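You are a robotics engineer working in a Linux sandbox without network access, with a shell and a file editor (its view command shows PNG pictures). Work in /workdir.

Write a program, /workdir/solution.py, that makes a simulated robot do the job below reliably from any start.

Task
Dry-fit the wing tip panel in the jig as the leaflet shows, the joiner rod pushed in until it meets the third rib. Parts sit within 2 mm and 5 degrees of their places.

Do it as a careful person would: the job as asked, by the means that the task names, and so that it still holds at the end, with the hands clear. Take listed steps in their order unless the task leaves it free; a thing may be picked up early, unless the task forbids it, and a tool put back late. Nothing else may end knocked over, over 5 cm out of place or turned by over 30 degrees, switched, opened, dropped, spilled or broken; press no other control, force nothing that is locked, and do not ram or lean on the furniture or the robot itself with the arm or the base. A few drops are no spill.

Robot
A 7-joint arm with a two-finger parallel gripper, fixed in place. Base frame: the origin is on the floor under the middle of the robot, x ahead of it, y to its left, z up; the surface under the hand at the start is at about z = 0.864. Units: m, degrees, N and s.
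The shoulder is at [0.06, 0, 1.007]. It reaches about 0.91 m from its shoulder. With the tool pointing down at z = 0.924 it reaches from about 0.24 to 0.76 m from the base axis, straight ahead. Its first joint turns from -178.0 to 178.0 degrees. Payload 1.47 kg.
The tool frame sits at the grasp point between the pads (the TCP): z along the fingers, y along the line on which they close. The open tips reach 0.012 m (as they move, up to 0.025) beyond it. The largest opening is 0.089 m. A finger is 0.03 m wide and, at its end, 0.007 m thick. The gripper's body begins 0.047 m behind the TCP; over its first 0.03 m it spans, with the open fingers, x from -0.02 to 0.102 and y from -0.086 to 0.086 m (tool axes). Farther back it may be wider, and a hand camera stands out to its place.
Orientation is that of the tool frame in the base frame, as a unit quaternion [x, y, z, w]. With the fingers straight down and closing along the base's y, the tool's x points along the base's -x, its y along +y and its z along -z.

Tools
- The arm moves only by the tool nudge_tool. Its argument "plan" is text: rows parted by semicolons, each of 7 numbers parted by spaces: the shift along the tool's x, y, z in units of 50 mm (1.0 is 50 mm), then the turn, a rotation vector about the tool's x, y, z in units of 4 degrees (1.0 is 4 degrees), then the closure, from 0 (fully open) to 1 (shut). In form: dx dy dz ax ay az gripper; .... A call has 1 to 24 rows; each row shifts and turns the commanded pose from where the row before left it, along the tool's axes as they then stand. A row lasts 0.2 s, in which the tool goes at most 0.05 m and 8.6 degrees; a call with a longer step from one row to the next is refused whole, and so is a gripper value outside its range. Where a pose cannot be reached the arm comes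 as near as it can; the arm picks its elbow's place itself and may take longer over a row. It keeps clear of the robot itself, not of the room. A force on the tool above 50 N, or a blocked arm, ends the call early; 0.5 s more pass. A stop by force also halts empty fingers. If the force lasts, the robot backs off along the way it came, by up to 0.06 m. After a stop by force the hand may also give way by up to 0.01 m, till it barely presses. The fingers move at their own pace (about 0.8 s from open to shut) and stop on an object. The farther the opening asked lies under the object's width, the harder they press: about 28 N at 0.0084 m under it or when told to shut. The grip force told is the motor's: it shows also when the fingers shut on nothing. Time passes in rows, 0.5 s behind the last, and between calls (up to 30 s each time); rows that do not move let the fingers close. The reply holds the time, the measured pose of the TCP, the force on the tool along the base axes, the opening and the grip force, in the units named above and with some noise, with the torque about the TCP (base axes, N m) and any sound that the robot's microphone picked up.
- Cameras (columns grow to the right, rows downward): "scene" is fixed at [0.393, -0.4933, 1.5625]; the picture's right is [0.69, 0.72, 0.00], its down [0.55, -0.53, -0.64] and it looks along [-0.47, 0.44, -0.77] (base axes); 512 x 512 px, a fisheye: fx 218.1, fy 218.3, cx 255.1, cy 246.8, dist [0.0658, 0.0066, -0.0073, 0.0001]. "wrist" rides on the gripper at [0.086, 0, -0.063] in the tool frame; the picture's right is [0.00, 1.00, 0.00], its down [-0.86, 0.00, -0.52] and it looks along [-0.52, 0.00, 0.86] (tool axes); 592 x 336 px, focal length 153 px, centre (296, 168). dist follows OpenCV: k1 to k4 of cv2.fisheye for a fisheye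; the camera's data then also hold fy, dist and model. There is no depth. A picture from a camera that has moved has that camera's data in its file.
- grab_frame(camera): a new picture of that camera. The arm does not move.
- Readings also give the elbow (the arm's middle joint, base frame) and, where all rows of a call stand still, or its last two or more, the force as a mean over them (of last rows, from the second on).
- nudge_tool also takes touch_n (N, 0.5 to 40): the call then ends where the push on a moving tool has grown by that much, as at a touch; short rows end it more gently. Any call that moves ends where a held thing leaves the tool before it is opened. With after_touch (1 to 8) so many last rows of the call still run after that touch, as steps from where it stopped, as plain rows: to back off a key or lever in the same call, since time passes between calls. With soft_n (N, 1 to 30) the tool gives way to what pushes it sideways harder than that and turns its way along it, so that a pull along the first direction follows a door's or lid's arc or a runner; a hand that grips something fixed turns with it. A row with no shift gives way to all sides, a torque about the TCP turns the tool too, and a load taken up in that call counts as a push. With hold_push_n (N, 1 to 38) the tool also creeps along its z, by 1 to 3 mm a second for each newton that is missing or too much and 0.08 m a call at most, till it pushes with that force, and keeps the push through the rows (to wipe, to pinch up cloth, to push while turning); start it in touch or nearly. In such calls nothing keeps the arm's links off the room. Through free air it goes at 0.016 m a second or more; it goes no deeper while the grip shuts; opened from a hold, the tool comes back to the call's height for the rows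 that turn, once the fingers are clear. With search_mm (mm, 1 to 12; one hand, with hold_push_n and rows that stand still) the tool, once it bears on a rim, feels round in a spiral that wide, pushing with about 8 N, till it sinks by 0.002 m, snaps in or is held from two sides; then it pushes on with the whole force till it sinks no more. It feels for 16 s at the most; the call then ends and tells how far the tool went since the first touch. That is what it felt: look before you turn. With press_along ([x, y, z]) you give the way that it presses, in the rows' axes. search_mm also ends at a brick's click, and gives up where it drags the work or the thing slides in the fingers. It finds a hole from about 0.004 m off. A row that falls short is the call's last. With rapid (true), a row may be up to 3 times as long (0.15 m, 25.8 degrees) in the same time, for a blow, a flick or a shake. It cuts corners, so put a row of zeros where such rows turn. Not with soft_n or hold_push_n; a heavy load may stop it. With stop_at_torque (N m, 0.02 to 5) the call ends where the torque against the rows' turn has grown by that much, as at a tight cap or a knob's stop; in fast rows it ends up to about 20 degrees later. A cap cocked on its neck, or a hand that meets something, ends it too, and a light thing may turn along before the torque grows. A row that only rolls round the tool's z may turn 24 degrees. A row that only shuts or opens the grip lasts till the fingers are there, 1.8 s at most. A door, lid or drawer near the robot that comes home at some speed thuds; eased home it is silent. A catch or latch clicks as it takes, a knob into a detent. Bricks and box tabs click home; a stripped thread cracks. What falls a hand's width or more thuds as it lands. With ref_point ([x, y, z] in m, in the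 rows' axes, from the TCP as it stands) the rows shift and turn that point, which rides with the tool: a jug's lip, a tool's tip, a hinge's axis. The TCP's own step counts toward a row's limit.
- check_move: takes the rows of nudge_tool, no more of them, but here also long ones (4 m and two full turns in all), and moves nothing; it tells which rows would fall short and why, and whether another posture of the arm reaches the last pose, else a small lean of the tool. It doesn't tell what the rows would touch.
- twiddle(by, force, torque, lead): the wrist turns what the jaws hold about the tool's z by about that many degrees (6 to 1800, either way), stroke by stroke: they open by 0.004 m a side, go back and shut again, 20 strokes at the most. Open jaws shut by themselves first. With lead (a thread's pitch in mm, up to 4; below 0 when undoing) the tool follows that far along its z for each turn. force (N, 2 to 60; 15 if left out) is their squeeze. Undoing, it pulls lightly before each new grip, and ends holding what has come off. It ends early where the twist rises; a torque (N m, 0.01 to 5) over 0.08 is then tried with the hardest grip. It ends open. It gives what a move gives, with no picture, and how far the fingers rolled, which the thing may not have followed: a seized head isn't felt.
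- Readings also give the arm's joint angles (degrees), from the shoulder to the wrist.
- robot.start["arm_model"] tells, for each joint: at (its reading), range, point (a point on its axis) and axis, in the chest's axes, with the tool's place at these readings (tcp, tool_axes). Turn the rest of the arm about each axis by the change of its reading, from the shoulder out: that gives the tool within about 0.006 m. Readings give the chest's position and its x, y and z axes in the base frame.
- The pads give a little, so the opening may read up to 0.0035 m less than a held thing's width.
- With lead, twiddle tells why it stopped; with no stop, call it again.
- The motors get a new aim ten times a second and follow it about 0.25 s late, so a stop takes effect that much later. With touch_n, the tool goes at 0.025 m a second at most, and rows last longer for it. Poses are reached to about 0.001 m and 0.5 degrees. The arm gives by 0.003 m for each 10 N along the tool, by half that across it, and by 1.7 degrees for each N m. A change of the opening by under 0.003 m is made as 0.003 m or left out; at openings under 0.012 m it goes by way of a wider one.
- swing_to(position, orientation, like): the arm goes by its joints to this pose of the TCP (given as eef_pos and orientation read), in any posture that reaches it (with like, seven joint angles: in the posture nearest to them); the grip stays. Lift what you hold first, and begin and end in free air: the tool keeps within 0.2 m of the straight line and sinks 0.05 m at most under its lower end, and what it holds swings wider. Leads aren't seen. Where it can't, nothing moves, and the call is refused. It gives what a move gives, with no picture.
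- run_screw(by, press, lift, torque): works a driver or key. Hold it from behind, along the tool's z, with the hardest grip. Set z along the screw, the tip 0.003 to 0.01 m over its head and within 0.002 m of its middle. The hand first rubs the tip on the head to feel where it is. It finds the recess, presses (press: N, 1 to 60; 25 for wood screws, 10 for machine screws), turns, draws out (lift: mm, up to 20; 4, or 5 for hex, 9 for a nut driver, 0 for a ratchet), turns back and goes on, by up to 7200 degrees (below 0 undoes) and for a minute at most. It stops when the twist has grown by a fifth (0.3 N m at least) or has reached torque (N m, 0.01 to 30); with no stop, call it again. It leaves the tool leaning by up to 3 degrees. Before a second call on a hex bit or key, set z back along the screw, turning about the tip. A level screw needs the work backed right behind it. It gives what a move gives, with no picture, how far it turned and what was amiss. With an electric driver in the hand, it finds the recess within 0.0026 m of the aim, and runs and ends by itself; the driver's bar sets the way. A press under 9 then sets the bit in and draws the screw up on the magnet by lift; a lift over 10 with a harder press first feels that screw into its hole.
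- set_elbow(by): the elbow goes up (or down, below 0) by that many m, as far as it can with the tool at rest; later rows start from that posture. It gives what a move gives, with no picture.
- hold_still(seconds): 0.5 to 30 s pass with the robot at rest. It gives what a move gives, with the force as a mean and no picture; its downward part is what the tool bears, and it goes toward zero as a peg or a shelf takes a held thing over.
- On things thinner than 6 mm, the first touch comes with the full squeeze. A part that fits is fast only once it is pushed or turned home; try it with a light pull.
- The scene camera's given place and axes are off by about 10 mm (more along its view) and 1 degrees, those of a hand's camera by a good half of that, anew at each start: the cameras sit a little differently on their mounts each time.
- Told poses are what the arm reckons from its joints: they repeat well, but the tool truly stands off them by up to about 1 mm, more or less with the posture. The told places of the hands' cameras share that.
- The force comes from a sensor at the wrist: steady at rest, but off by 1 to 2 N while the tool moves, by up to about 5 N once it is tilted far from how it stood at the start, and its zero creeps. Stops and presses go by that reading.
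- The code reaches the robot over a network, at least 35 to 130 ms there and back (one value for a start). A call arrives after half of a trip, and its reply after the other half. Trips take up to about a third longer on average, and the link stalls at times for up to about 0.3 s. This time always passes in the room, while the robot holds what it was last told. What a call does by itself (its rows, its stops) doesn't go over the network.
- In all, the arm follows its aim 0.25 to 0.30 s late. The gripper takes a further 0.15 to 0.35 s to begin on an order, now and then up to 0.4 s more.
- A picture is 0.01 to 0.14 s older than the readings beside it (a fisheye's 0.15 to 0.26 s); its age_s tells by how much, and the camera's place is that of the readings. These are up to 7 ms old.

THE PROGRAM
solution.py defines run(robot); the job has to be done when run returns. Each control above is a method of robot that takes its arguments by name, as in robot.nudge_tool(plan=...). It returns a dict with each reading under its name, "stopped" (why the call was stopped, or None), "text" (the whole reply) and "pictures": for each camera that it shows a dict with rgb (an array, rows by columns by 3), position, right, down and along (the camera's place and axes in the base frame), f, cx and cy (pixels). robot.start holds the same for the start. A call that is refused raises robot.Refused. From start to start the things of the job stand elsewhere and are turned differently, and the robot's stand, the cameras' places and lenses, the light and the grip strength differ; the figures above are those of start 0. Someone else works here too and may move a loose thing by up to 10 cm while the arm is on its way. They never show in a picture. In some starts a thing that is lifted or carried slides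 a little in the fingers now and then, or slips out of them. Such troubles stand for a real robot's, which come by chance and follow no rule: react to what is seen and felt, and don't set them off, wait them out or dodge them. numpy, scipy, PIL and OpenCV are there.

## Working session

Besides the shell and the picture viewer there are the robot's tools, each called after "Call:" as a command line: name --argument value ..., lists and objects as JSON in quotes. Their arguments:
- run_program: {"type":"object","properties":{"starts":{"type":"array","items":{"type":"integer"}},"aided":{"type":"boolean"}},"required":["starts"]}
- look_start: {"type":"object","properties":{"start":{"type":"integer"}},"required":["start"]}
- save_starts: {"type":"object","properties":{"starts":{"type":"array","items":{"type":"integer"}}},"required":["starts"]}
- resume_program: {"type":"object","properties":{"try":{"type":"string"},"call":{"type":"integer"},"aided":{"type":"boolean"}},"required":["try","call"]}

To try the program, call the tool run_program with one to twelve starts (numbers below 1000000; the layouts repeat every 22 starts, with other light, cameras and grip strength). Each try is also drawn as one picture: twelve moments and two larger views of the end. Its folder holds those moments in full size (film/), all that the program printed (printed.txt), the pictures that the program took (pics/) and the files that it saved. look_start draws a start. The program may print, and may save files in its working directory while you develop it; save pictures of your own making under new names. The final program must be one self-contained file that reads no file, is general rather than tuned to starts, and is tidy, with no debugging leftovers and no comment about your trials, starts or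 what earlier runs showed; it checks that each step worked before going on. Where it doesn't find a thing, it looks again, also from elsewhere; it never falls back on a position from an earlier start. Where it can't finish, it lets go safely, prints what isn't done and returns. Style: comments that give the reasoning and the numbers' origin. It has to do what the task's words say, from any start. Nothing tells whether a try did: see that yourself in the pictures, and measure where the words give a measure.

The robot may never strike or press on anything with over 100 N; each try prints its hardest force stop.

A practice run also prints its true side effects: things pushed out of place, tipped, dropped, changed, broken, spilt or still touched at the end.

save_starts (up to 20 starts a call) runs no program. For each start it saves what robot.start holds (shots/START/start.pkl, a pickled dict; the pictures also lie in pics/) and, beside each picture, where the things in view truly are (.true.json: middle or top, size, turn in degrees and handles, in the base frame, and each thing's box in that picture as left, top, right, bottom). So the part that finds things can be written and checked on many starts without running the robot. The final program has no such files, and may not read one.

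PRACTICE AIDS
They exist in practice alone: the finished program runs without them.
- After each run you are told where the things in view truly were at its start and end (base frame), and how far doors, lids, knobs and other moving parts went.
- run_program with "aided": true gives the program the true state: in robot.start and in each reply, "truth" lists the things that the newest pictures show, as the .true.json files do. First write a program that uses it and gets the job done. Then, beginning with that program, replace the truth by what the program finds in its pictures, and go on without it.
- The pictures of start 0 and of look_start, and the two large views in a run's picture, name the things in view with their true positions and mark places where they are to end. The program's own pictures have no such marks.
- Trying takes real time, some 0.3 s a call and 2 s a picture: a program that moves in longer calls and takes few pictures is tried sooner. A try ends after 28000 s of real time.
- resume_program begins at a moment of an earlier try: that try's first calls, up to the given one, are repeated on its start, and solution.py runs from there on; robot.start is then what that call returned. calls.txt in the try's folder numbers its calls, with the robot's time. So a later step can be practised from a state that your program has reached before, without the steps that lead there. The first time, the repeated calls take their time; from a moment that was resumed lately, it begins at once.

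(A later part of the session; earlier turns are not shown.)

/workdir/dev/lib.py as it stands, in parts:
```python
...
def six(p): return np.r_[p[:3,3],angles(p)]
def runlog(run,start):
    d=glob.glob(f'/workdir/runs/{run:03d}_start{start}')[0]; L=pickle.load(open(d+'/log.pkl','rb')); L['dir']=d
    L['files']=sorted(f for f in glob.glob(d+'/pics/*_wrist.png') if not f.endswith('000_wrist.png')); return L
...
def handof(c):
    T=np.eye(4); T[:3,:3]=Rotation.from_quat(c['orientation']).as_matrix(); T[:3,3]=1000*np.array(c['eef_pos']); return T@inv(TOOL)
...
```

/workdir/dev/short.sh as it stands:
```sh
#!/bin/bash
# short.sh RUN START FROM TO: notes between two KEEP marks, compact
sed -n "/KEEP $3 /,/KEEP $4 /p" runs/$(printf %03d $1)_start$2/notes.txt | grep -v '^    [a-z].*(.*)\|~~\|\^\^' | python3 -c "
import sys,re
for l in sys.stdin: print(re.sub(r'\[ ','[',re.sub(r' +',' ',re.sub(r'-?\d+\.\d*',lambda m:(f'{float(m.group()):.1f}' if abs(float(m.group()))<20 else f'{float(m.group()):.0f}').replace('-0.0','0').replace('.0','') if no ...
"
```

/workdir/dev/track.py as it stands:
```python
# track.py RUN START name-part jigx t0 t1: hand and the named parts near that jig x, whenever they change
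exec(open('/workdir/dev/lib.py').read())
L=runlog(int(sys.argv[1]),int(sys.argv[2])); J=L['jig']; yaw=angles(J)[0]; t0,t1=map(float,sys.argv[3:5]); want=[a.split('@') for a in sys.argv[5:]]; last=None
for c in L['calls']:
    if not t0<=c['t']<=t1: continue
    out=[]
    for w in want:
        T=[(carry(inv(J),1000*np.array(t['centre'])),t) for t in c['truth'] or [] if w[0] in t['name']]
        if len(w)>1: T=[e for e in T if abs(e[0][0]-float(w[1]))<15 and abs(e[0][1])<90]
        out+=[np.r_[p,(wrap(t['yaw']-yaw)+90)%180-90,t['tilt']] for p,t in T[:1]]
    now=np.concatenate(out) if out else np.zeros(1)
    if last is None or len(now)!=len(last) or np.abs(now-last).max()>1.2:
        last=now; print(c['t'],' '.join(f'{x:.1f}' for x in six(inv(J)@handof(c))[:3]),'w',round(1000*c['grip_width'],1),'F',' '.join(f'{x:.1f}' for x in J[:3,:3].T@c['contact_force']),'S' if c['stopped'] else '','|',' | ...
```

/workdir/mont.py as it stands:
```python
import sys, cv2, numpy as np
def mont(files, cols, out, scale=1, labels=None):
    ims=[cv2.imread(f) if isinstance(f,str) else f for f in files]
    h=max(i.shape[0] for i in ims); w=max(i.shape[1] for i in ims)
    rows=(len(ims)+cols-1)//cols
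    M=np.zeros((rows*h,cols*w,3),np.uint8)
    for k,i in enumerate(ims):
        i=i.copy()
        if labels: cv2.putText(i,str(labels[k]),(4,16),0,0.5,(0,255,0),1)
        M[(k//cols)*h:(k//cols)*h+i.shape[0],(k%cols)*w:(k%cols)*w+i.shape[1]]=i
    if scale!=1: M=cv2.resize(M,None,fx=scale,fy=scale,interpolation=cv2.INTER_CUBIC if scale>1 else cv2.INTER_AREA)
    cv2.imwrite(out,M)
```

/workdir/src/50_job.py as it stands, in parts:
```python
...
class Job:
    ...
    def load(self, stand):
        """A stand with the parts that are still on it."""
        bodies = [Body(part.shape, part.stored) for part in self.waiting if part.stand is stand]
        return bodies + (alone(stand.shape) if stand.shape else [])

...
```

View /workdir/v/a.png

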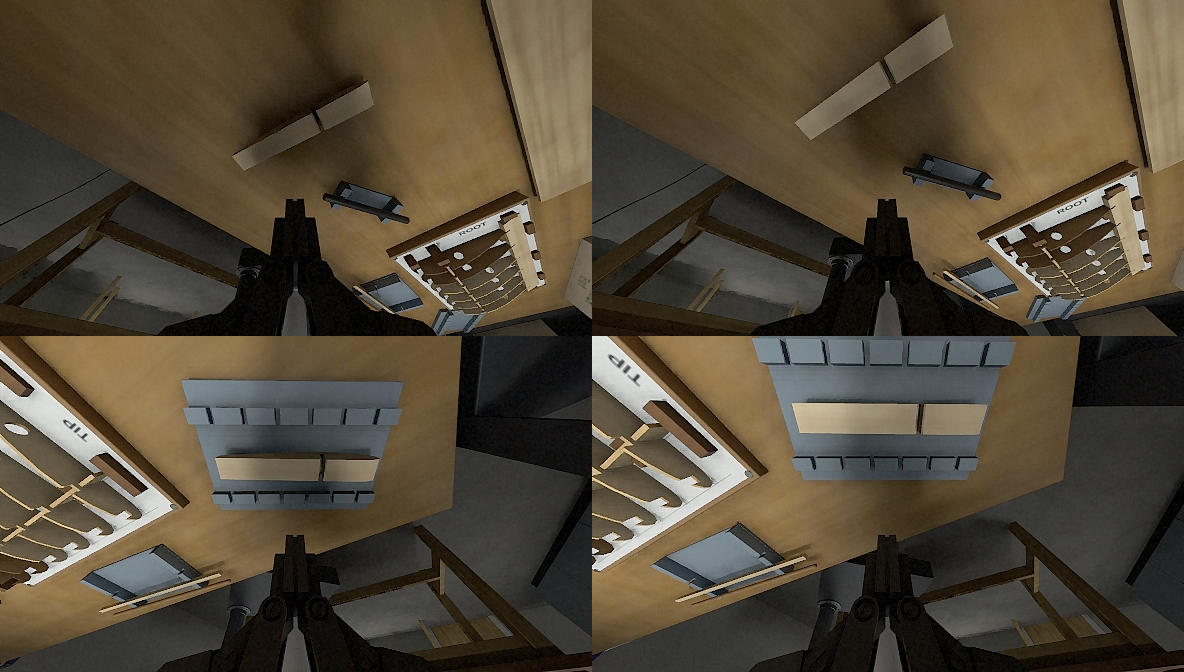

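```bash
cd /workdir; dev/short.sh 40 91 rib5 rib6 | grep -v elbow | cut -c1-150 | head -30; python3 - <<'E'
exec(open('/workdir/dev/lib.py').read())
L=runlog(40,91); J=L['jig']
for c in L['calls'][-8:]:
    print(c['t'],six(inv(J)@handof(c)),c['grip_width'],c['joint angles'],c['contact_force'],c['stopped'])
E
echo; dev/short.sh 40 93 survey spar | grep -v elbow | cut -c1-150 | head -150
```

```text
KEEP rib5 t 522
rib 6 of the holder stand [-0.4 -0.4 -1.1 0.1 -0.1 -0.3] 0.87
 part [-0.1 0 0 -0.1 0 0.7] 0.96
 grip 3.2 [0.3 -0.3 0.2] [0.3 -0.3 0.2 0.1 -0.2 0]
Traceback (most recent call last):
 File "solution.py", line 1729, in run
 File "solution.py", line 1564, in install
 File "solution.py", line 1528, in fetch
 File "solution.py", line 995, in pick
 File "solution.py", line 980, in take
 File "solution.py", line 1717, in bad
 File "solution.py", line 699, in go
<run_path>.Trouble: the arm did not get through (stopped in row 2: the arm was blocked; the commanded pose is now the measured one)

524.2 [400.09 -67.72  58.88 108.5  -10.06   0.1 ] 0.014 [17.6, -2.7, 2.9, 122.6, 8.9, 53.0, -48.2] [-0.4, 0.2, 0.0] None
525.5 [399.99 -67.87  42.88 108.67 -10.    -0.01] 0.014 [17.7, -1.7, 3.0, 124.2, 9.1, 50.5, -48.6] [0.0, 0.0, -0.1] None
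527.3 [398.89 -67.74  43.59 108.67 -10.16   0.02] 0.014 [17.7, -1.8, 3.1, 124.4, 9.0, 50.4, -48.5] [-0.1, 0.1, -0.1] None
528.7 [399.36 -68.19  25.17 108.66  -9.96   0.14] 0.014 [17.7, -0.5, 3.1, 126.0, 9.4, 47.5, -49.0] [0.1, 0.1, 0.2] None
530.5 [399.67 -67.81  -2.51 108.67 -10.16   0.02] 0.014 [17.7, 1.9, 3.3, 128.2, 9.9, 43.0, -49.7] [0.3, -0.3, 0.2] None
532.2 [399.53 -67.81  -2.51 108.67 -10.16   0.02] 0.0032 [17.8, 1.9, 3.3, 128.2, 9.9, 43.0, -49.7] [0.3, -0.3, 0.2] None
533.7 [399.95 -68.38  23.19 108.67 -10.16   0.02] 0.0032 [17.5, -0.4, 3.2, 126.2, 9.4, 47.2, -49.1] [0.1, 0.4, -0.4] None
535.0 [394.62 -66.76  34.12 105.81 -10.     8.13] 0.0032 [16.2, 2.8, 2.2, 119.5, 15.2, 56.8, -51.6] [0.0, 0.1, 0.0] stopped in row 2: the arm was blocked; the commanded pose is now the measured one

KEEP survey t 42
WILL DROP ['rib2', 'spar', 'rod']
 spotted stick rest [0.2 0.2 0.3 0.5 0.5 0.8]
main spar stand [-0.3 0.4 0.1 0 0.2 0.6] 0.75
 part [0 0 -0.1 0 -0.1 0.3] 0.98
 grip 2.9 [-0.4 0.2 0.4] [0.1 -0.2 -0.3 -0.1 0 -0.1]
DROPPED the main spar slipped out of the fingers
 look over [-36 -178 58 9 0 0 ] t 72 search 0
 stand [0.1 -0.2 -0.3 0 -0.1 0.2] 0.85
 part [-3.5 1.2 0.4 0.6 0.6 -0.2] 0.35
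 seek [-37 -176 10.4 9.1 -0.2 0.3] 0.53
 grab [-54 0 -5.1 180 0 0 ] 15.1 0
 grip 2.9 [0.6 -0.4 0.2] [-0.1 0 -2.8 0 0.1 -0.1]
 down True 0 [-0.3 0.2 0 -0.2 -0.3 0] [0 0 0.5]
 look over [-33 -182 3.5 6.5 0 0 ] t 129 search 1
 stand [-0.1 0.6 1.2 -0.5 0.3 -0.8] 0.7
 part [-0.2 -1.1 -0.8 0.7 -0.3 0.6 ] 0.89
 grab [0 0 -5 0 0 0] 15 0
 grip 2.9 [0.3 0 0 ] [-0.2 0.1 -0.4 -0.1 -0.1 0]
 down True 7.1 [0 -0.1 7.1 0 0.2 0.2] [0.7 -0.1 0.4 ]
 sweep [0 1.5 0 0 0 0 ] [] [1.3 -0.5 3.7 ]
 down True 5.8 [-0.5 -0.8 5.8 0 0 0.3] [0.4 0 0.2 ]
 sweep [0 0 0 0 0 1] [] [0.3 -0.2 -0.5 ]
 down True 4.3 [-0.6 0.2 4.3 0.1 0.1 -0.1] [0.4 0.1 0.2 ]
 sweep [0 2.5 0 0 0 0 ] [] [0.5 -0.1 -0.2 ]
 down True 3.6 [0.1 0.2 3.6 0.1 0 0.1] [0.5 -0.1 -0.1 ]
 look over [-33 -181 3.5 6.1 0 0 ] t 177 search 2
 stand [-0.9 1.5 1.3 -0.5 0.2 -1] 0.7
 part [0.3 -1.6 -0.9 0.9 -0.4 0.7] 0.9
 grab [0 0 -5 0 0 0] 15 0
 grip 2.9 [0.6 -0.3 0.3] [-0.2 -0.2 -0.1 -0.1 0.1 -0.1]
 down True 7.1 [-0.3 0.1 7.1 0.1 0 0.3] [0.6 -0.1 0.2 ]
 sweep [0 1.5 0 0 0 0 ] [] [0.3 0.1 -0.1 ]
 down True 0.2 [0 -0.3 0.2 0.1 -0.1 0.3] [0.3 0.2 0.1 ]
 look over [-34 -180 3.5 5.6 0 0 ] t 210 search 3
 stand [-0.3 1.2 1.1 -0.3 0.2 -0.9 ] 0.71
 part [0.1 -1.9 -1 0.7 -0.3 0.8] 0.89
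 grab [0 0 -5 0 0 0] 15 0
 grip 2.9 [0.9 -0.1 0.1] [0.2 0.1 -0.1 -0.2 0.1 -0.1]
DROPPED again the main spar slipped out of the fingers
 look over [-35 -181 29 5.8 0 0 ] t 231 search 4
 stand [0 -0.6 0.9 -0.1 0.1 -1.1 ] 0.69
 part [0.2 -1.5 -1.2 0.6 -0.3 0.9] 0.88
 grab [0 0 -5 0 0 0] 15 0
 grip 2.9 [0.6 0.2 0.4] [0.3 0.6 0.6 -0.2 0.1 -0.1]
 down True 6.6 [0.1 -0.1 6.5 0.2 0 -0.1] [0.3 -0.2 0.9 ]
 sweep [0 1.5 0 0 0 0 ] [] [1.1 -0.4 4 ]
 down True 5.1 [-0.5 -1 5.2 0.1 -0.1 0] [0.3 0.5 0.6 ]
 sweep [0 0 0 0 0 1] [] [0.2 0.2 0.4 ]
 down True 4.7 [-0.5 -0.4 4.7 0.2 0 -0.1] [0.8 0.5 0.4 ]
 sweep [0 2.5 0 0 0 0 ] [] [0.5 -0.5 2.1 ]
 down True 4.5 [-0.7 -0.5 4.5 0.2 0 -0.1] [0.4 0 0.5 ]
 look over [-35 -179 3.5 5.2 0 0 ] t 276 search 5
 stand [-0.8 -0.1 1.2 0.2 0.3 -1.1] 0.7
 part [1.6 -0.8 2.3 -0.3 2.3 0.9 ] 0.89
 grab [0 0 -5 0 0 0] 15 0
 grip 2.9 [0.7 0.2 0 ] [0.5 0.1 -3 -0.2 0 0.1]
 down True 10.2 [0.1 0.4 10.2 -0.1 -0.1 -0.1] [0.7 0.6 0.1 ]
 sweep [0 1.5 0 0 0 0 ] [] [0.5 0.5 0 ]
 down True 9.5 [-0.1 -0.3 9.5 -0.1 -0.1 -0.1] [0.9 0.5 0.2 ]
 sweep [0 0 0 0 0 1] [] [0.5 0.5 0.1 ]
 down True 3.8 [-0.2 0.2 3.8 -0.3 0.4 -0.2] [0.8 0.6 1 ]
 sweep [0 2.5 0 0 0 0 ] [] [0.8 -1.1 3.8 ]
 down True 3.6 [-0.4 -0.9 3.6 -0.3 0.2 -0.1] [0.4 -0.2 1.9 ]
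 look over [-36 -179 3.5 5.4 0 0 ] t 319 search 6
 stand [-0.5 0.5 1.2 0.5 0.1 -1.1] 0.7
 part [0.8 -0.7 2.4 -0.3 2.4 0.9 ] 0.86
 grab [0 0 -5 0 0 0] 15 0
 grip 2.9 [1 0 0.4] [0.5 0.3 -0.6 -0.1 0 -0.2]
 down True 10.5 [0 0.2 10.5 0.1 -0.1 0] [0.7 0.3 0.9 ]
 sweep [0 1.5 0 0 0 0 ] [] [0.4 -0.5 0.3 ]
 down True 3.6 [0.3 0.4 3.6 0.1 0 0] [0.7 0.1 1.1 ]
 sweep [0 0 0 0 0 1] [] [0.4 0 3.4 ]
 down True 3.4 [0.2 -0.3 3.4 -0.1 0 -0.2] [0.4 0.1 1.6 ]
 sweep [0 2.5 0 0 0 0 ] [] [0.3 -0.8 1.8 ]
 down True 3.2 [0.2 0.2 3.2 -0.1 0 -0.2] [0.5 0 0.9 ]
 look over [-36 -179 3.5 5.9 0 0 ] t 366 search 7
 stand [-0.2 1.8 1.4 -0.7 0.2 -1.1] 0.71
 part [0.6 -1.9 -1.3 0.5 -0.2 0.8] 0.9
 grab [0 0 -5 0 0 0] 15 0
 grip 2.9 [0.4 -0.1 0.2] [0.4 0 -0.2 -0.1 0 0 ]
 down True 7.3 [0.1 0.2 7.3 0 0 -0.1] [0.4 0 1.1 ]
 sweep [0 1.5 0 0 0 0 ] [] [0.4 0.3 0.4 ]
 down True 0.3 [-0.1 -0.7 0.3 0 0 -0.1] [0.4 0.5 0.9 ]
Traceback (most recent call last):
 File "solution.py", line 1564, in install
 File "solution.py", line 1528, in fetch
 File "solution.py", line 995, in pick
 File "solution.py", line 980, in take
 File "solution.py", line 1719, in bad
 File "solution.py", line 732, in rise
 File "solution.py", line 692, in go
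 File "solution.py", line 686, in follow
 File "solution.py", line 653, in check_hold
<run_path>.Dropped: the main spar slipped out of the fingers

During handling of the above exception, another exception occurred:

Traceback (most recent call last):
 File "solution.py", line 1729, in run
 File "solution.py", line 1574, in install
 File "solution.py", line 1324, in recover
<run_path>.Trouble: the main spar could not be brought back
```

```bash
cd /workdir; ls dev; cat > /tmp/t.py <<'E'
exec(open('/workdir/dev/lib.py').read())
import collections
n=collections.Counter()
for d in sorted(glob.glob('/workdir/runs/03[3-9]_start*')+glob.glob('/workdir/runs/04*_start*')):
    try: L=pickle.load(open(d+'/log.pkl','rb'))
    except Exception: continue
    for c in L['calls']:
        s=c['stopped']
        if s and 'touch' not in s: print(d[-11:],c['t'],s[:90],c['joint angles'],c['contact_force'])
E
python3 /tmp/t.py | cut -c1-220 | head -30; python3 dev/track.py 40 93 60 200 'main spar' 'stick rest' 'trailing' | cut -c1-200
```

```text
b_a.pkl
b_b.pkl
ba0.py
bench.pkl
bench.py
bshow.py
cal3.pkl
cases.txt
ed.py
explib.py
geo.py
grep.sh
j1.pkl
j1.py
j2.py
j3.pkl
j3.py
last.py
lib.py
mkbench.py
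moved.py
notes.sh
one.py
p1.py
p2.pkl
p2.py
p3.py
p4.pkl
p4.py
rib.py
rod.py
searches.py
seektest.py
short.sh
slips.py
story.py
sum.py
t1.py
t2.py
t3.py
t4.py
track.py
033_start38 36.0 stopped in row 11: the force on the tool changed by as much as was asked; the commanded po [51.8, 24.5, 6.7, 95.2, -3.3, 60.5, 14.2] [0.0, 0.1, 0.7]
033_start38 37.1 stopped in row 2: the force on the tool changed by as much as was asked; the commanded pos [51.8, 24.5, 6.8, 95.2, -3.3, 60.5, 14.2] [-0.1, 0.1, 0.8]
033_start38 115.0 stopped in row 9: the force on the tool changed by as much as was asked; the commanded pos [53.4, -2.8, 15.2, 131.6, 1.1, 51.2, -65.2] [-0.1, -0.1, 0.0]
033_start38 143.3 stopped in row 2: the force on the tool changed by as much as was asked; the commanded pos [48.8, 23.6, 22.7, 93.9, -9.8, 64.3, -60.8] [0.6, -0.5, -0.3]
033_start38 146.4 stopped in row 7: the force on the tool changed by as much as was asked; the commanded pos [48.7, 24.4, 22.6, 95.5, -10.3, 61.9, -60.6] [0.3, -0.2, -0.1]
033_start38 156.1 stopped in row 7: the force on the tool changed by as much as was asked; the commanded pos [53.4, 20.6, 23.1, 102.5, -18.2, 49.4, -49.8] [-0.2, 0.0, 0.3]
033_start38 164.4 stopped in row 6: the force on the tool changed by as much as was asked; the commanded pos [35.4, 7.8, 18.4, 119.2, -6.3, 41.8, -77.4] [0.2, 0.1, 0.5]
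033_start38 187.8 stopped in row 5: the force on the tool changed by as much as was asked; the commanded pos [41.6, 34.7, 19.8, 82.4, -14.9, 58.6, -70.4] [-0.1, 0.3, -0.1]
033_start38 189.1 stopped in row 2: the force on the tool changed by as much as was asked; the commanded pos [41.4, 34.2, 19.9, 83.3, -14.8, 58.2, -70.4] [0.6, 0.5, -0.6]
033_start38 201.2 stopped in row 7: the force on the tool changed by as much as was asked; the commanded pos [56.6, 42.8, 19.8, 70.4, -21.7, 59.2, -55.2] [-0.1, -0.4, 0.5]
033_start38 211.2 stopped in row 7: the force on the tool changed by as much as was asked; the commanded pos [35.4, 30.6, 20.5, 90.6, -15.7, 49.4, -73.7] [-0.4, -0.4, 0.7]
033_start38 287.2 stopped in row 7: the force on the tool changed by as much as was asked; the commanded pos [20.7, 3.5, 15.5, 123.4, -1.1, 53.3, -8.7] [-0.2, 0.3, 0.4]
033_start38 288.3 stopped in row 2: the force on the tool changed by as much as was asked; the commanded pos [20.7, 3.5, 15.5, 123.3, -1.1, 53.3, -8.7] [0.0, 0.0, 0.2]
033_start38 316.3 stopped in row 6: the force on the tool changed by as much as was asked; the commanded pos [32.7, 4.9, 45.9, 134.1, -63.0, 24.2, -2.7] [-0.2, -0.2, 0.0]
033_start38 329.9 stopped in row 7: the force on the tool changed by as much as was asked; the commanded pos [33.4, 11.5, 39.6, 118.8, -9.1, 52.7, 32.7] [-0.1, 0.3, -0.1]
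033_start38 351.4 stopped in row 7: the force on the tool changed by as much as was asked; the commanded pos [9.0, 1.6, 28.1, 122.7, -1.1, 55.9, -4.0] [0.1, 0.2, -0.4]
033_start38 356.0 stopped in row 4: the force on the tool changed by as much as was asked; the commanded pos [9.1, 1.9, 28.1, 123.5, -1.3, 54.8, -3.8] [-0.2, 0.2, 0.2]
033_start38 384.6 stopped in row 7: the force on the tool changed by as much as was asked; the commanded pos [45.0, 30.2, 37.2, 93.5, -30.5, 54.3, 48.0] [-0.5, -0.2, 0.0]
033_start38 389.1 stopped in row 4: the force on the tool changed by as much as was asked; the commanded pos [45.2, 30.4, 36.9, 94.1, -30.8, 53.5, 48.4] [0.0, -0.4, 0.3]
033_start38 390.2 stopped in row 2: the force on the tool changed by as much as was asked; the commanded pos [45.0, 30.8, 37.1, 93.4, -30.0, 54.1, 47.6] [0.1, 0.1, 0.0]
033_start38 394.4 stopped in row 2: the force on the tool changed by as much as was asked; the commanded pos [45.3, 31.8, 37.1, 91.8, -29.2, 55.8, 46.9] [-0.9, -0.9, 0.0]
033_start38 406.3 stopped in row 7: the force on the tool changed by as much as was asked; the commanded pos [42.2, 46.1, 47.1, 74.7, -42.8, 64.8, -41.7] [0.1, -0.1, 0.3]
033_start38 414.0 stopped in row 6: the force on the tool changed by as much as was asked; the commanded pos [34.6, 32.7, 51.6, 94.4, -37.9, 58.8, -37.0] [0.0, 0.1, 0.4]
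033_start38 478.1 stopped in row 7: the force on the tool changed by as much as was asked; the commanded pos [-6.8, 5.5, 35.5, 121.9, -3.8, 53.8, -11.7] [0.0, 0.0, 0.5]
033_start38 479.2 stopped in row 2: the force on the tool changed by as much as was asked; the commanded pos [-6.8, 5.5, 35.5, 121.9, -3.9, 53.8, -11.7] [0.0, 0.0, 0.2]
033_start38 508.5 stopped in row 6: the force on the tool changed by as much as was asked; the commanded pos [-1.1, -17.5, 71.6, 153.6, 32.3, 0.7, 86.9] [-0.1, 0.1, -0.1]
033_start38 822.4 stopped in row 8: the force on the tool changed by as much as was asked; the commanded pos [8.2, 19.2, 63.9, 116.6, -20.9, 56.6, -51.5] [0.3, 0.2, -0.3]
033_start38 1071.9 stopped in row 7: the force on the tool changed by as much as was asked; the commanded pos [8.2, 18.5, 63.9, 117.0, -20.0, 56.3, -51.7] [0.2, 0.3, -0.5]
033_start38 1073.0 stopped in row 3: the force on the tool changed by as much as was asked; the commanded pos [8.5, 18.8, 63.6, 116.9, -20.2, 56.2, -51.5] [0.7, -0.3, -0.1]
033_start38 1074.1 stopped in row 2: the force on the tool changed by as much as was asked; the commanded pos [8.4, 18.7, 63.7, 117.1, -20.1, 56.1, -51.6] [0.5, 0.1, -0.2]
61.4 -83.2 -187.2 4.1 w 13.6 F -0.3 -0.0 0.4  | -34.0 -182.3 3.7 7.0 0.0 | -33.3 -184.4 -7.3 7.0 0.0 | -37.5 -149.0 5.7 7.0 0.0
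64.5 -83.1 -187.4 29.3 w 2.9 F -0.1 0.2 -0.4  | -34.0 -182.3 28.7 7.0 0.0 | -33.3 -184.4 -7.3 6.0 0.0 | -37.5 -149.0 5.7 6.0 0.0
65.5 -86.3 -185.5 40.4 w 2.9 F 0.4 -0.2 0.2  | -37.5 -178.7 39.7 9.0 10.0 | -33.3 -184.4 -7.3 6.0 0.0 | -37.5 -149.0 5.7 6.0 0.0
67.1 -86.2 -185.6 40.3 w 16.7 F 0.6 -0.4 0.2  | -38.2 -176.6 10.7 9.0 0.0 | -33.3 -184.4 -7.3 6.0 0.0 | -37.5 -149.0 5.7 6.0 0.0
116.8 -90.7 -184.9 27.3 w 2.9 F 0.3 0.0 -0.1  | -38.2 -176.6 35.7 9.0 0.0 | -33.3 -184.4 -7.3 6.0 0.0 | -37.5 -149.0 5.7 6.0 0.0
117.6 -91.0 -184.5 59.2 w 2.9 F 0.3 -0.4 0.1  | -38.2 -176.6 67.7 9.0 0.0 | -33.3 -184.4 -7.3 6.0 0.0 | -37.5 -149.0 5.7 6.0 0.0
118.5 -87.1 -188.3 58.7 w 2.9 F 0.1 0.0 -0.5  | -34.0 -182.3 66.7 7.0 0.0 | -33.3 -184.4 -7.3 6.0 0.0 | -37.5 -149.0 5.7 6.0 0.0
121.7 -87.5 -188.1 15.1 w 2.9 F 0.1 0.0 0.2  | -34.0 -182.3 23.7 7.0 0.0 | -33.3 -184.4 -7.3 6.0 0.0 | -37.5 -149.0 5.7 6.0 0.0
124.2 -87.7 -187.9 -4.4 w 2.9 F 0.0 0.0 0.5 S | -34.0 -182.3 3.7 7.0 0.0 | -33.3 -184.4 -7.3 7.0 0.0 | -38.2 -148.3 5.7 7.0 0.0
144.5 -33.3 -182.3 -1.4 w 14.7 F 0.4 0.4 0.7 S | -34.0 -182.3 3.7 7.0 0.0 | -34.0 -185.1 -7.3 7.0 0.0 | -38.2 -146.9 5.7 6.0 0.0
147.8 -33.7 -182.8 23.4 w 2.9 F 0.6 0.5 -0.4  | -34.7 -183.0 28.7 7.0 0.0 | -34.0 -185.1 -7.3 7.0 0.0 | -38.2 -146.9 5.7 6.0 0.0
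148.7 -33.4 -182.5 57.8 w 2.9 F 0.5 0.2 -0.2  | -34.7 -183.0 62.7 7.0 0.0 | -34.0 -185.1 -7.3 7.0 0.0 | -38.2 -146.9 5.7 6.0 0.0
149.5 -33.6 -181.1 57.9 w 2.9 F 0.3 0.0 -0.2  | -34.7 -181.6 63.7 6.0 0.0 | -34.0 -185.1 -7.3 7.0 0.0 | -38.2 -146.9 5.7 6.0 0.0
152.7 -33.4 -181.1 17.5 w 2.9 F 0.6 0.1 -0.2  | -34.7 -181.6 22.7 6.0 0.0 | -34.0 -185.1 -7.3 7.0 0.0 | -38.2 -146.9 5.7 6.0 0.0
154.7 -33.4 -181.3 5.2 w 2.9 F 0.7 0.0 0.4 S | -34.7 -181.6 10.7 6.0 0.0 | -34.0 -185.1 -7.3 7.0 0.0 | -38.2 -146.9 5.7 6.0 0.0
157.0 -33.8 -180.4 4.8 w 2.9 F 0.5 -1.2 2.8  | -34.7 -181.6 9.7 6.0 0.0 | -34.0 -183.7 -7.3 7.0 0.0 | -38.2 -146.9 5.7 6.0 0.0
158.4 -33.6 -182.4 4.8 w 2.9 F 1.1 1.2 2.8  | -34.7 -183.0 9.7 6.0 0.0 | -34.0 -185.1 -7.3 7.0 0.0 | -38.2 -148.3 5.7 6.0 0.0
160.5 -33.8 -182.1 3.9 w 2.9 F 0.4 0.0 0.2 S | -34.7 -183.0 9.7 6.0 2.0 | -34.0 -185.1 -7.3 7.0 0.0 | -38.9 -147.6 5.7 6.0 0.0
162.8 -33.9 -180.8 3.2 w 2.9 F 0.4 0.0 -0.5  | -34.7 -181.6 8.7 7.0 2.0 | -34.0 -183.7 -7.3 7.0 0.0 | -38.9 -146.2 5.7 7.0 0.0
164.3 -33.8 -181.6 3.4 w 2.9 F 0.4 0.7 -0.4  | -34.7 -181.6 8.7 5.0 2.0 | -34.0 -185.1 -7.3 7.0 0.0 | -38.2 -148.3 5.7 6.0 0.0
166.4 -34.1 -181.2 2.4 w 2.9 F 0.4 0.1 0.2 S | -34.7 -181.6 7.7 6.0 2.0 | -34.7 -184.4 -7.3 7.0 0.0 | -38.2 -146.9 5.7 6.0 0.0
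168.7 -33.2 -178.9 2.3 w 2.9 F 0.6 -0.1 0.1  | -34.0 -179.4 7.7 6.0 2.0 | -34.7 -183.0 -7.3 7.0 0.0 | -39.6 -145.5 5.7 7.0 0.0
170.2 -32.9 -183.6 1.5 w 2.9 F 0.1 0.4 0.1  | -34.0 -183.7 6.7 6.0 2.0 | -34.7 -185.8 -7.3 6.0 0.0 | -38.2 -148.3 5.7 6.0 0.0
171.2 -33.4 -181.1 2.1 w 2.9 F 0.5 -0.1 -0.2  | -34.7 -181.6 7.7 6.0 2.0 | -34.7 -184.4 -7.3 6.0 0.0 | -38.2 -146.9 5.7 6.0 0.0
173.9 -33.3 -181.0 1.7 w 12.1 F 0.6 0.1 0.1  | -34.7 -181.6 3.7 6.0 0.0 | -35.4 -183.7 -7.3 6.0 0.0 | -38.9 -146.2 5.7 6.0 0.0
193.2 -33.9 -180.4 23.3 w 2.9 F 0.4 0.5 0.0  | -34.7 -181.6 28.7 6.0 0.0 | -35.4 -183.7 -7.3 6.0 0.0 | -38.9 -146.2 5.7 6.0 0.0
194.1 -33.5 -181.5 58.7 w 2.9 F 0.6 -0.1 0.7  | -34.7 -181.6 63.7 6.0 0.0 | -35.4 -183.7 -7.3 6.0 0.0 | -38.9 -146.2 5.7 6.0 0.0
197.2 -34.3 -179.8 17.9 w 2.9 F 0.6 0.5 0.2  | -34.7 -180.1 22.7 6.0 0.0 | -35.4 -183.7 -7.3 6.0 0.0 | -38.9 -146.2 5.7 6.0 0.0
199.1 -34.8 -179.8 5.5 w 2.9 F 0.6 0.0 0.2 S | -35.4 -180.8 10.7 6.0 0.0 | -35.4 -183.7 -7.3 6.0 0.0 | -38.9 -146.2 5.7 6.0 0.0Traceback (most recent call last):
  File "/tmp/t.py", line 9, in <module>
    if s and 'touch' not in s: print(d[-11:],c['t'],s[:90],c['joint angles'],c['contact_force'])
                               ~~~~~^^^^^^^^^^^^^^^^^^^^^^^^^^^^^^^^^^^^^^^^^^^^^^^^^^^^^^^^^^^^
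BrokenPipeError: [Errno 32] Broken pipe
```

```bash
cd /workdir; sed -i "s/'touch' not in s/'was asked' not in s/" /tmp/t.py; python3 /tmp/t.py | cut -c1-200 | head -30; cat dev/searches.py | head -30
```

```text
034_start38 424.0 stopped in row 1: the held thing left the tool; the commanded pose is now the measured one [26.5, 11.4, 46.3, 107.7, -9.2, 64.6, -58.8] [0.1, 0.0, -0.6]
034_start40 146.3 stopped in row 4: the held thing left the tool; the commanded pose is now the measured one [14.2, 3.7, 14.7, 118.2, -1.1, 58.0, -55.4] [0.3, -0.1, -0.4]
035_start50 478.0 stopped in row 3: the arm was blocked (arm near the robot's body); the commanded pose is n [-68.3, -42.2, 145.8, 47.8, 22.9, 92.4, -5.0] [0.5, 0.0, -0.6]
035_start56 115.2 stopped in row 1: the held thing left the tool; the commanded pose is now the measured one [41.8, 2.0, 9.6, 115.3, -0.6, 62.4, -79.8] [-0.1, -0.4, -0.2]
035_start56 505.7 stopped in row 7: the held thing left the tool; the commanded pose is now the measured one [8.3, 19.6, 43.6, 101.1, -17.6, 55.4, 15.5] [0.2, 0.2, 0.2]
036_start59 62.1 stopped in row 1: the held thing left the tool; the commanded pose is now the measured one [62.5, -5.8, 8.3, 123.9, 0.8, 61.9, -65.3] [-0.1, -0.6, -0.1]
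037_start64 60.1 stopped in row 5: the held thing left the tool; the commanded pose is now the measured one [63.2, 31.4, 3.8, 74.6, -2.2, 74.2, -68.0] [-0.4, 0.0, 0.1]
037_start66 583.9 stopped in row 5: the held thing left the tool; the commanded pose is now the measured one [35.8, 7.1, -7.9, 109.1, 0.8, 63.9, -43.5] [0.0, -0.3, 0.1]
037_start73 589.4 stopped in row 1: the held thing left the tool; the commanded pose is now the measured one [61.1, 10.2, 16.7, 105.5, -3.3, 64.6, -56.0] [-0.3, -0.7, -0.3]
038_start66 614.5 stopped in row 4: the held thing left the tool; the commanded pose is now the measured one [87.8, 52.9, 7.9, 47.7, -6.8, 72.8, 72.4] [0.0, -0.2, 0.0]
038_start66 615.1 stopped in row 1: the held thing left the tool; the commanded pose is now the measured one [87.8, 52.9, 7.9, 47.8, -6.8, 72.8, 72.4] [0.1, -0.1, -0.2]
038_start66 701.3 stopped in row 1: the held thing left the tool; the commanded pose is now the measured one [28.2, 25.4, -10.4, 89.5, 4.2, 81.7, -91.9] [0.1, 0.4, 0.5]
039_start82 584.3 stopped in row 4: the held thing left the tool; the commanded pose is now the measured one [50.5, 0.8, -11.1, 116.6, 0.0, 62.8, 57.3] [-0.2, -0.3, 0.3]
039_start85 425.0 stopped in row 4: the held thing left the tool; the commanded pose is now the measured one [16.5, 10.2, 5.9, 114.1, -0.3, 45.7, -4.0] [-0.1, 0.3, 0.6]
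040_start87 636.1 stopped in row 4: the held thing left the tool; the commanded pose is now the measured one [23.7, 1.7, 20.1, 121.3, -0.8, 57.2, 89.2] [-0.1, 0.0, 0.1]
040_start90 129.0 stopped in row 3: the held thing left the tool; the commanded pose is now the measured one [56.4, -13.8, 1.8, 140.8, 0.4, 52.2, -73.8] [-0.1, -0.8, 0.7]
040_start91 535.0 stopped in row 2: the arm was blocked; the commanded pose is now the measured one [16.2, 2.8, 2.2, 119.5, 15.2, 56.8, -51.6] [0.0, 0.1, 0.0]
040_start93 229.3 stopped in row 4: the held thing left the tool; the commanded pose is now the measured one [53.9, -12.5, 21.8, 135.9, 5.4, 55.8, -68.6] [0.7, 0.1, 0.4]
# recorded searches: job state, views and the truth
exec(open('/workdir/dev/lib.py').read())
import re,os
KEY={'main spar':'main spar','trailing edge':'trailing','leading edge dowel':'dowel','top spar':'top spar','tip block':'tip block','joiner rod':'joiner rod'}
def jobof(st):
    job=Job.__new__(Job); job.jig,job.bench,job.white,job.stands=st['jig'],st['bench'],st['white'],dict(st['stands']); job.waiting=[p for p in PARTS if p.name in st['waiting']]
    job.fitted=[Body([p.shape for p in PARTS if p.name == n][0], pose) for n, pose in st['fitted']]; return job
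def missing(st):
    gone=[p for p in PARTS if p.name not in st['waiting']]; n=len(st['fitted'])
    if n<2: return PARTS[n]
    if n<8: return [p for p in PARTS if p.name==st['extra'][n-2]][0]
    return PARTS[n]
def searches(run,starts=None):
    for d in sorted(glob.glob(f'/workdir/runs/{run:03d}_start*')):
        n=int(d.split('start')[1])
        if starts and n not in starts or not os.path.exists(d+'/log.pkl'): continue
        L=runlog(run,n)
        for k,st in enumerate(L.get('searches',[])):
            part=missing(st); e=L['views'][st['first']]; T=[t for j in range(3) for t in (L['views'][st['first']+j].get('truth') or L['calls'][L['views'][st['first']+j]['call']-1]['truth'] or []) if KEY.get(part.name,' rib') in t['name']]
            if part.shape is RIB:
                job=jobof(st); known=[(job.stands[RIBS.name]@p.stored)[:3,3] for p in job.waiting if p.shape is RIB]+[(job.jig@b.pose)[:3,3] for b in job.fitted if b.shape is RIB]
                T=[t for t in T if all(norm(1000*np.array(t['centre'][:2])-q[:2])>5 for q in known)]
            yield f'{run}/{n}/{k}',L,st,part,(T[0] if T else None)
def viewsof(L,st): return [getview(L,st['first']+j) for j in range(3)]
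```

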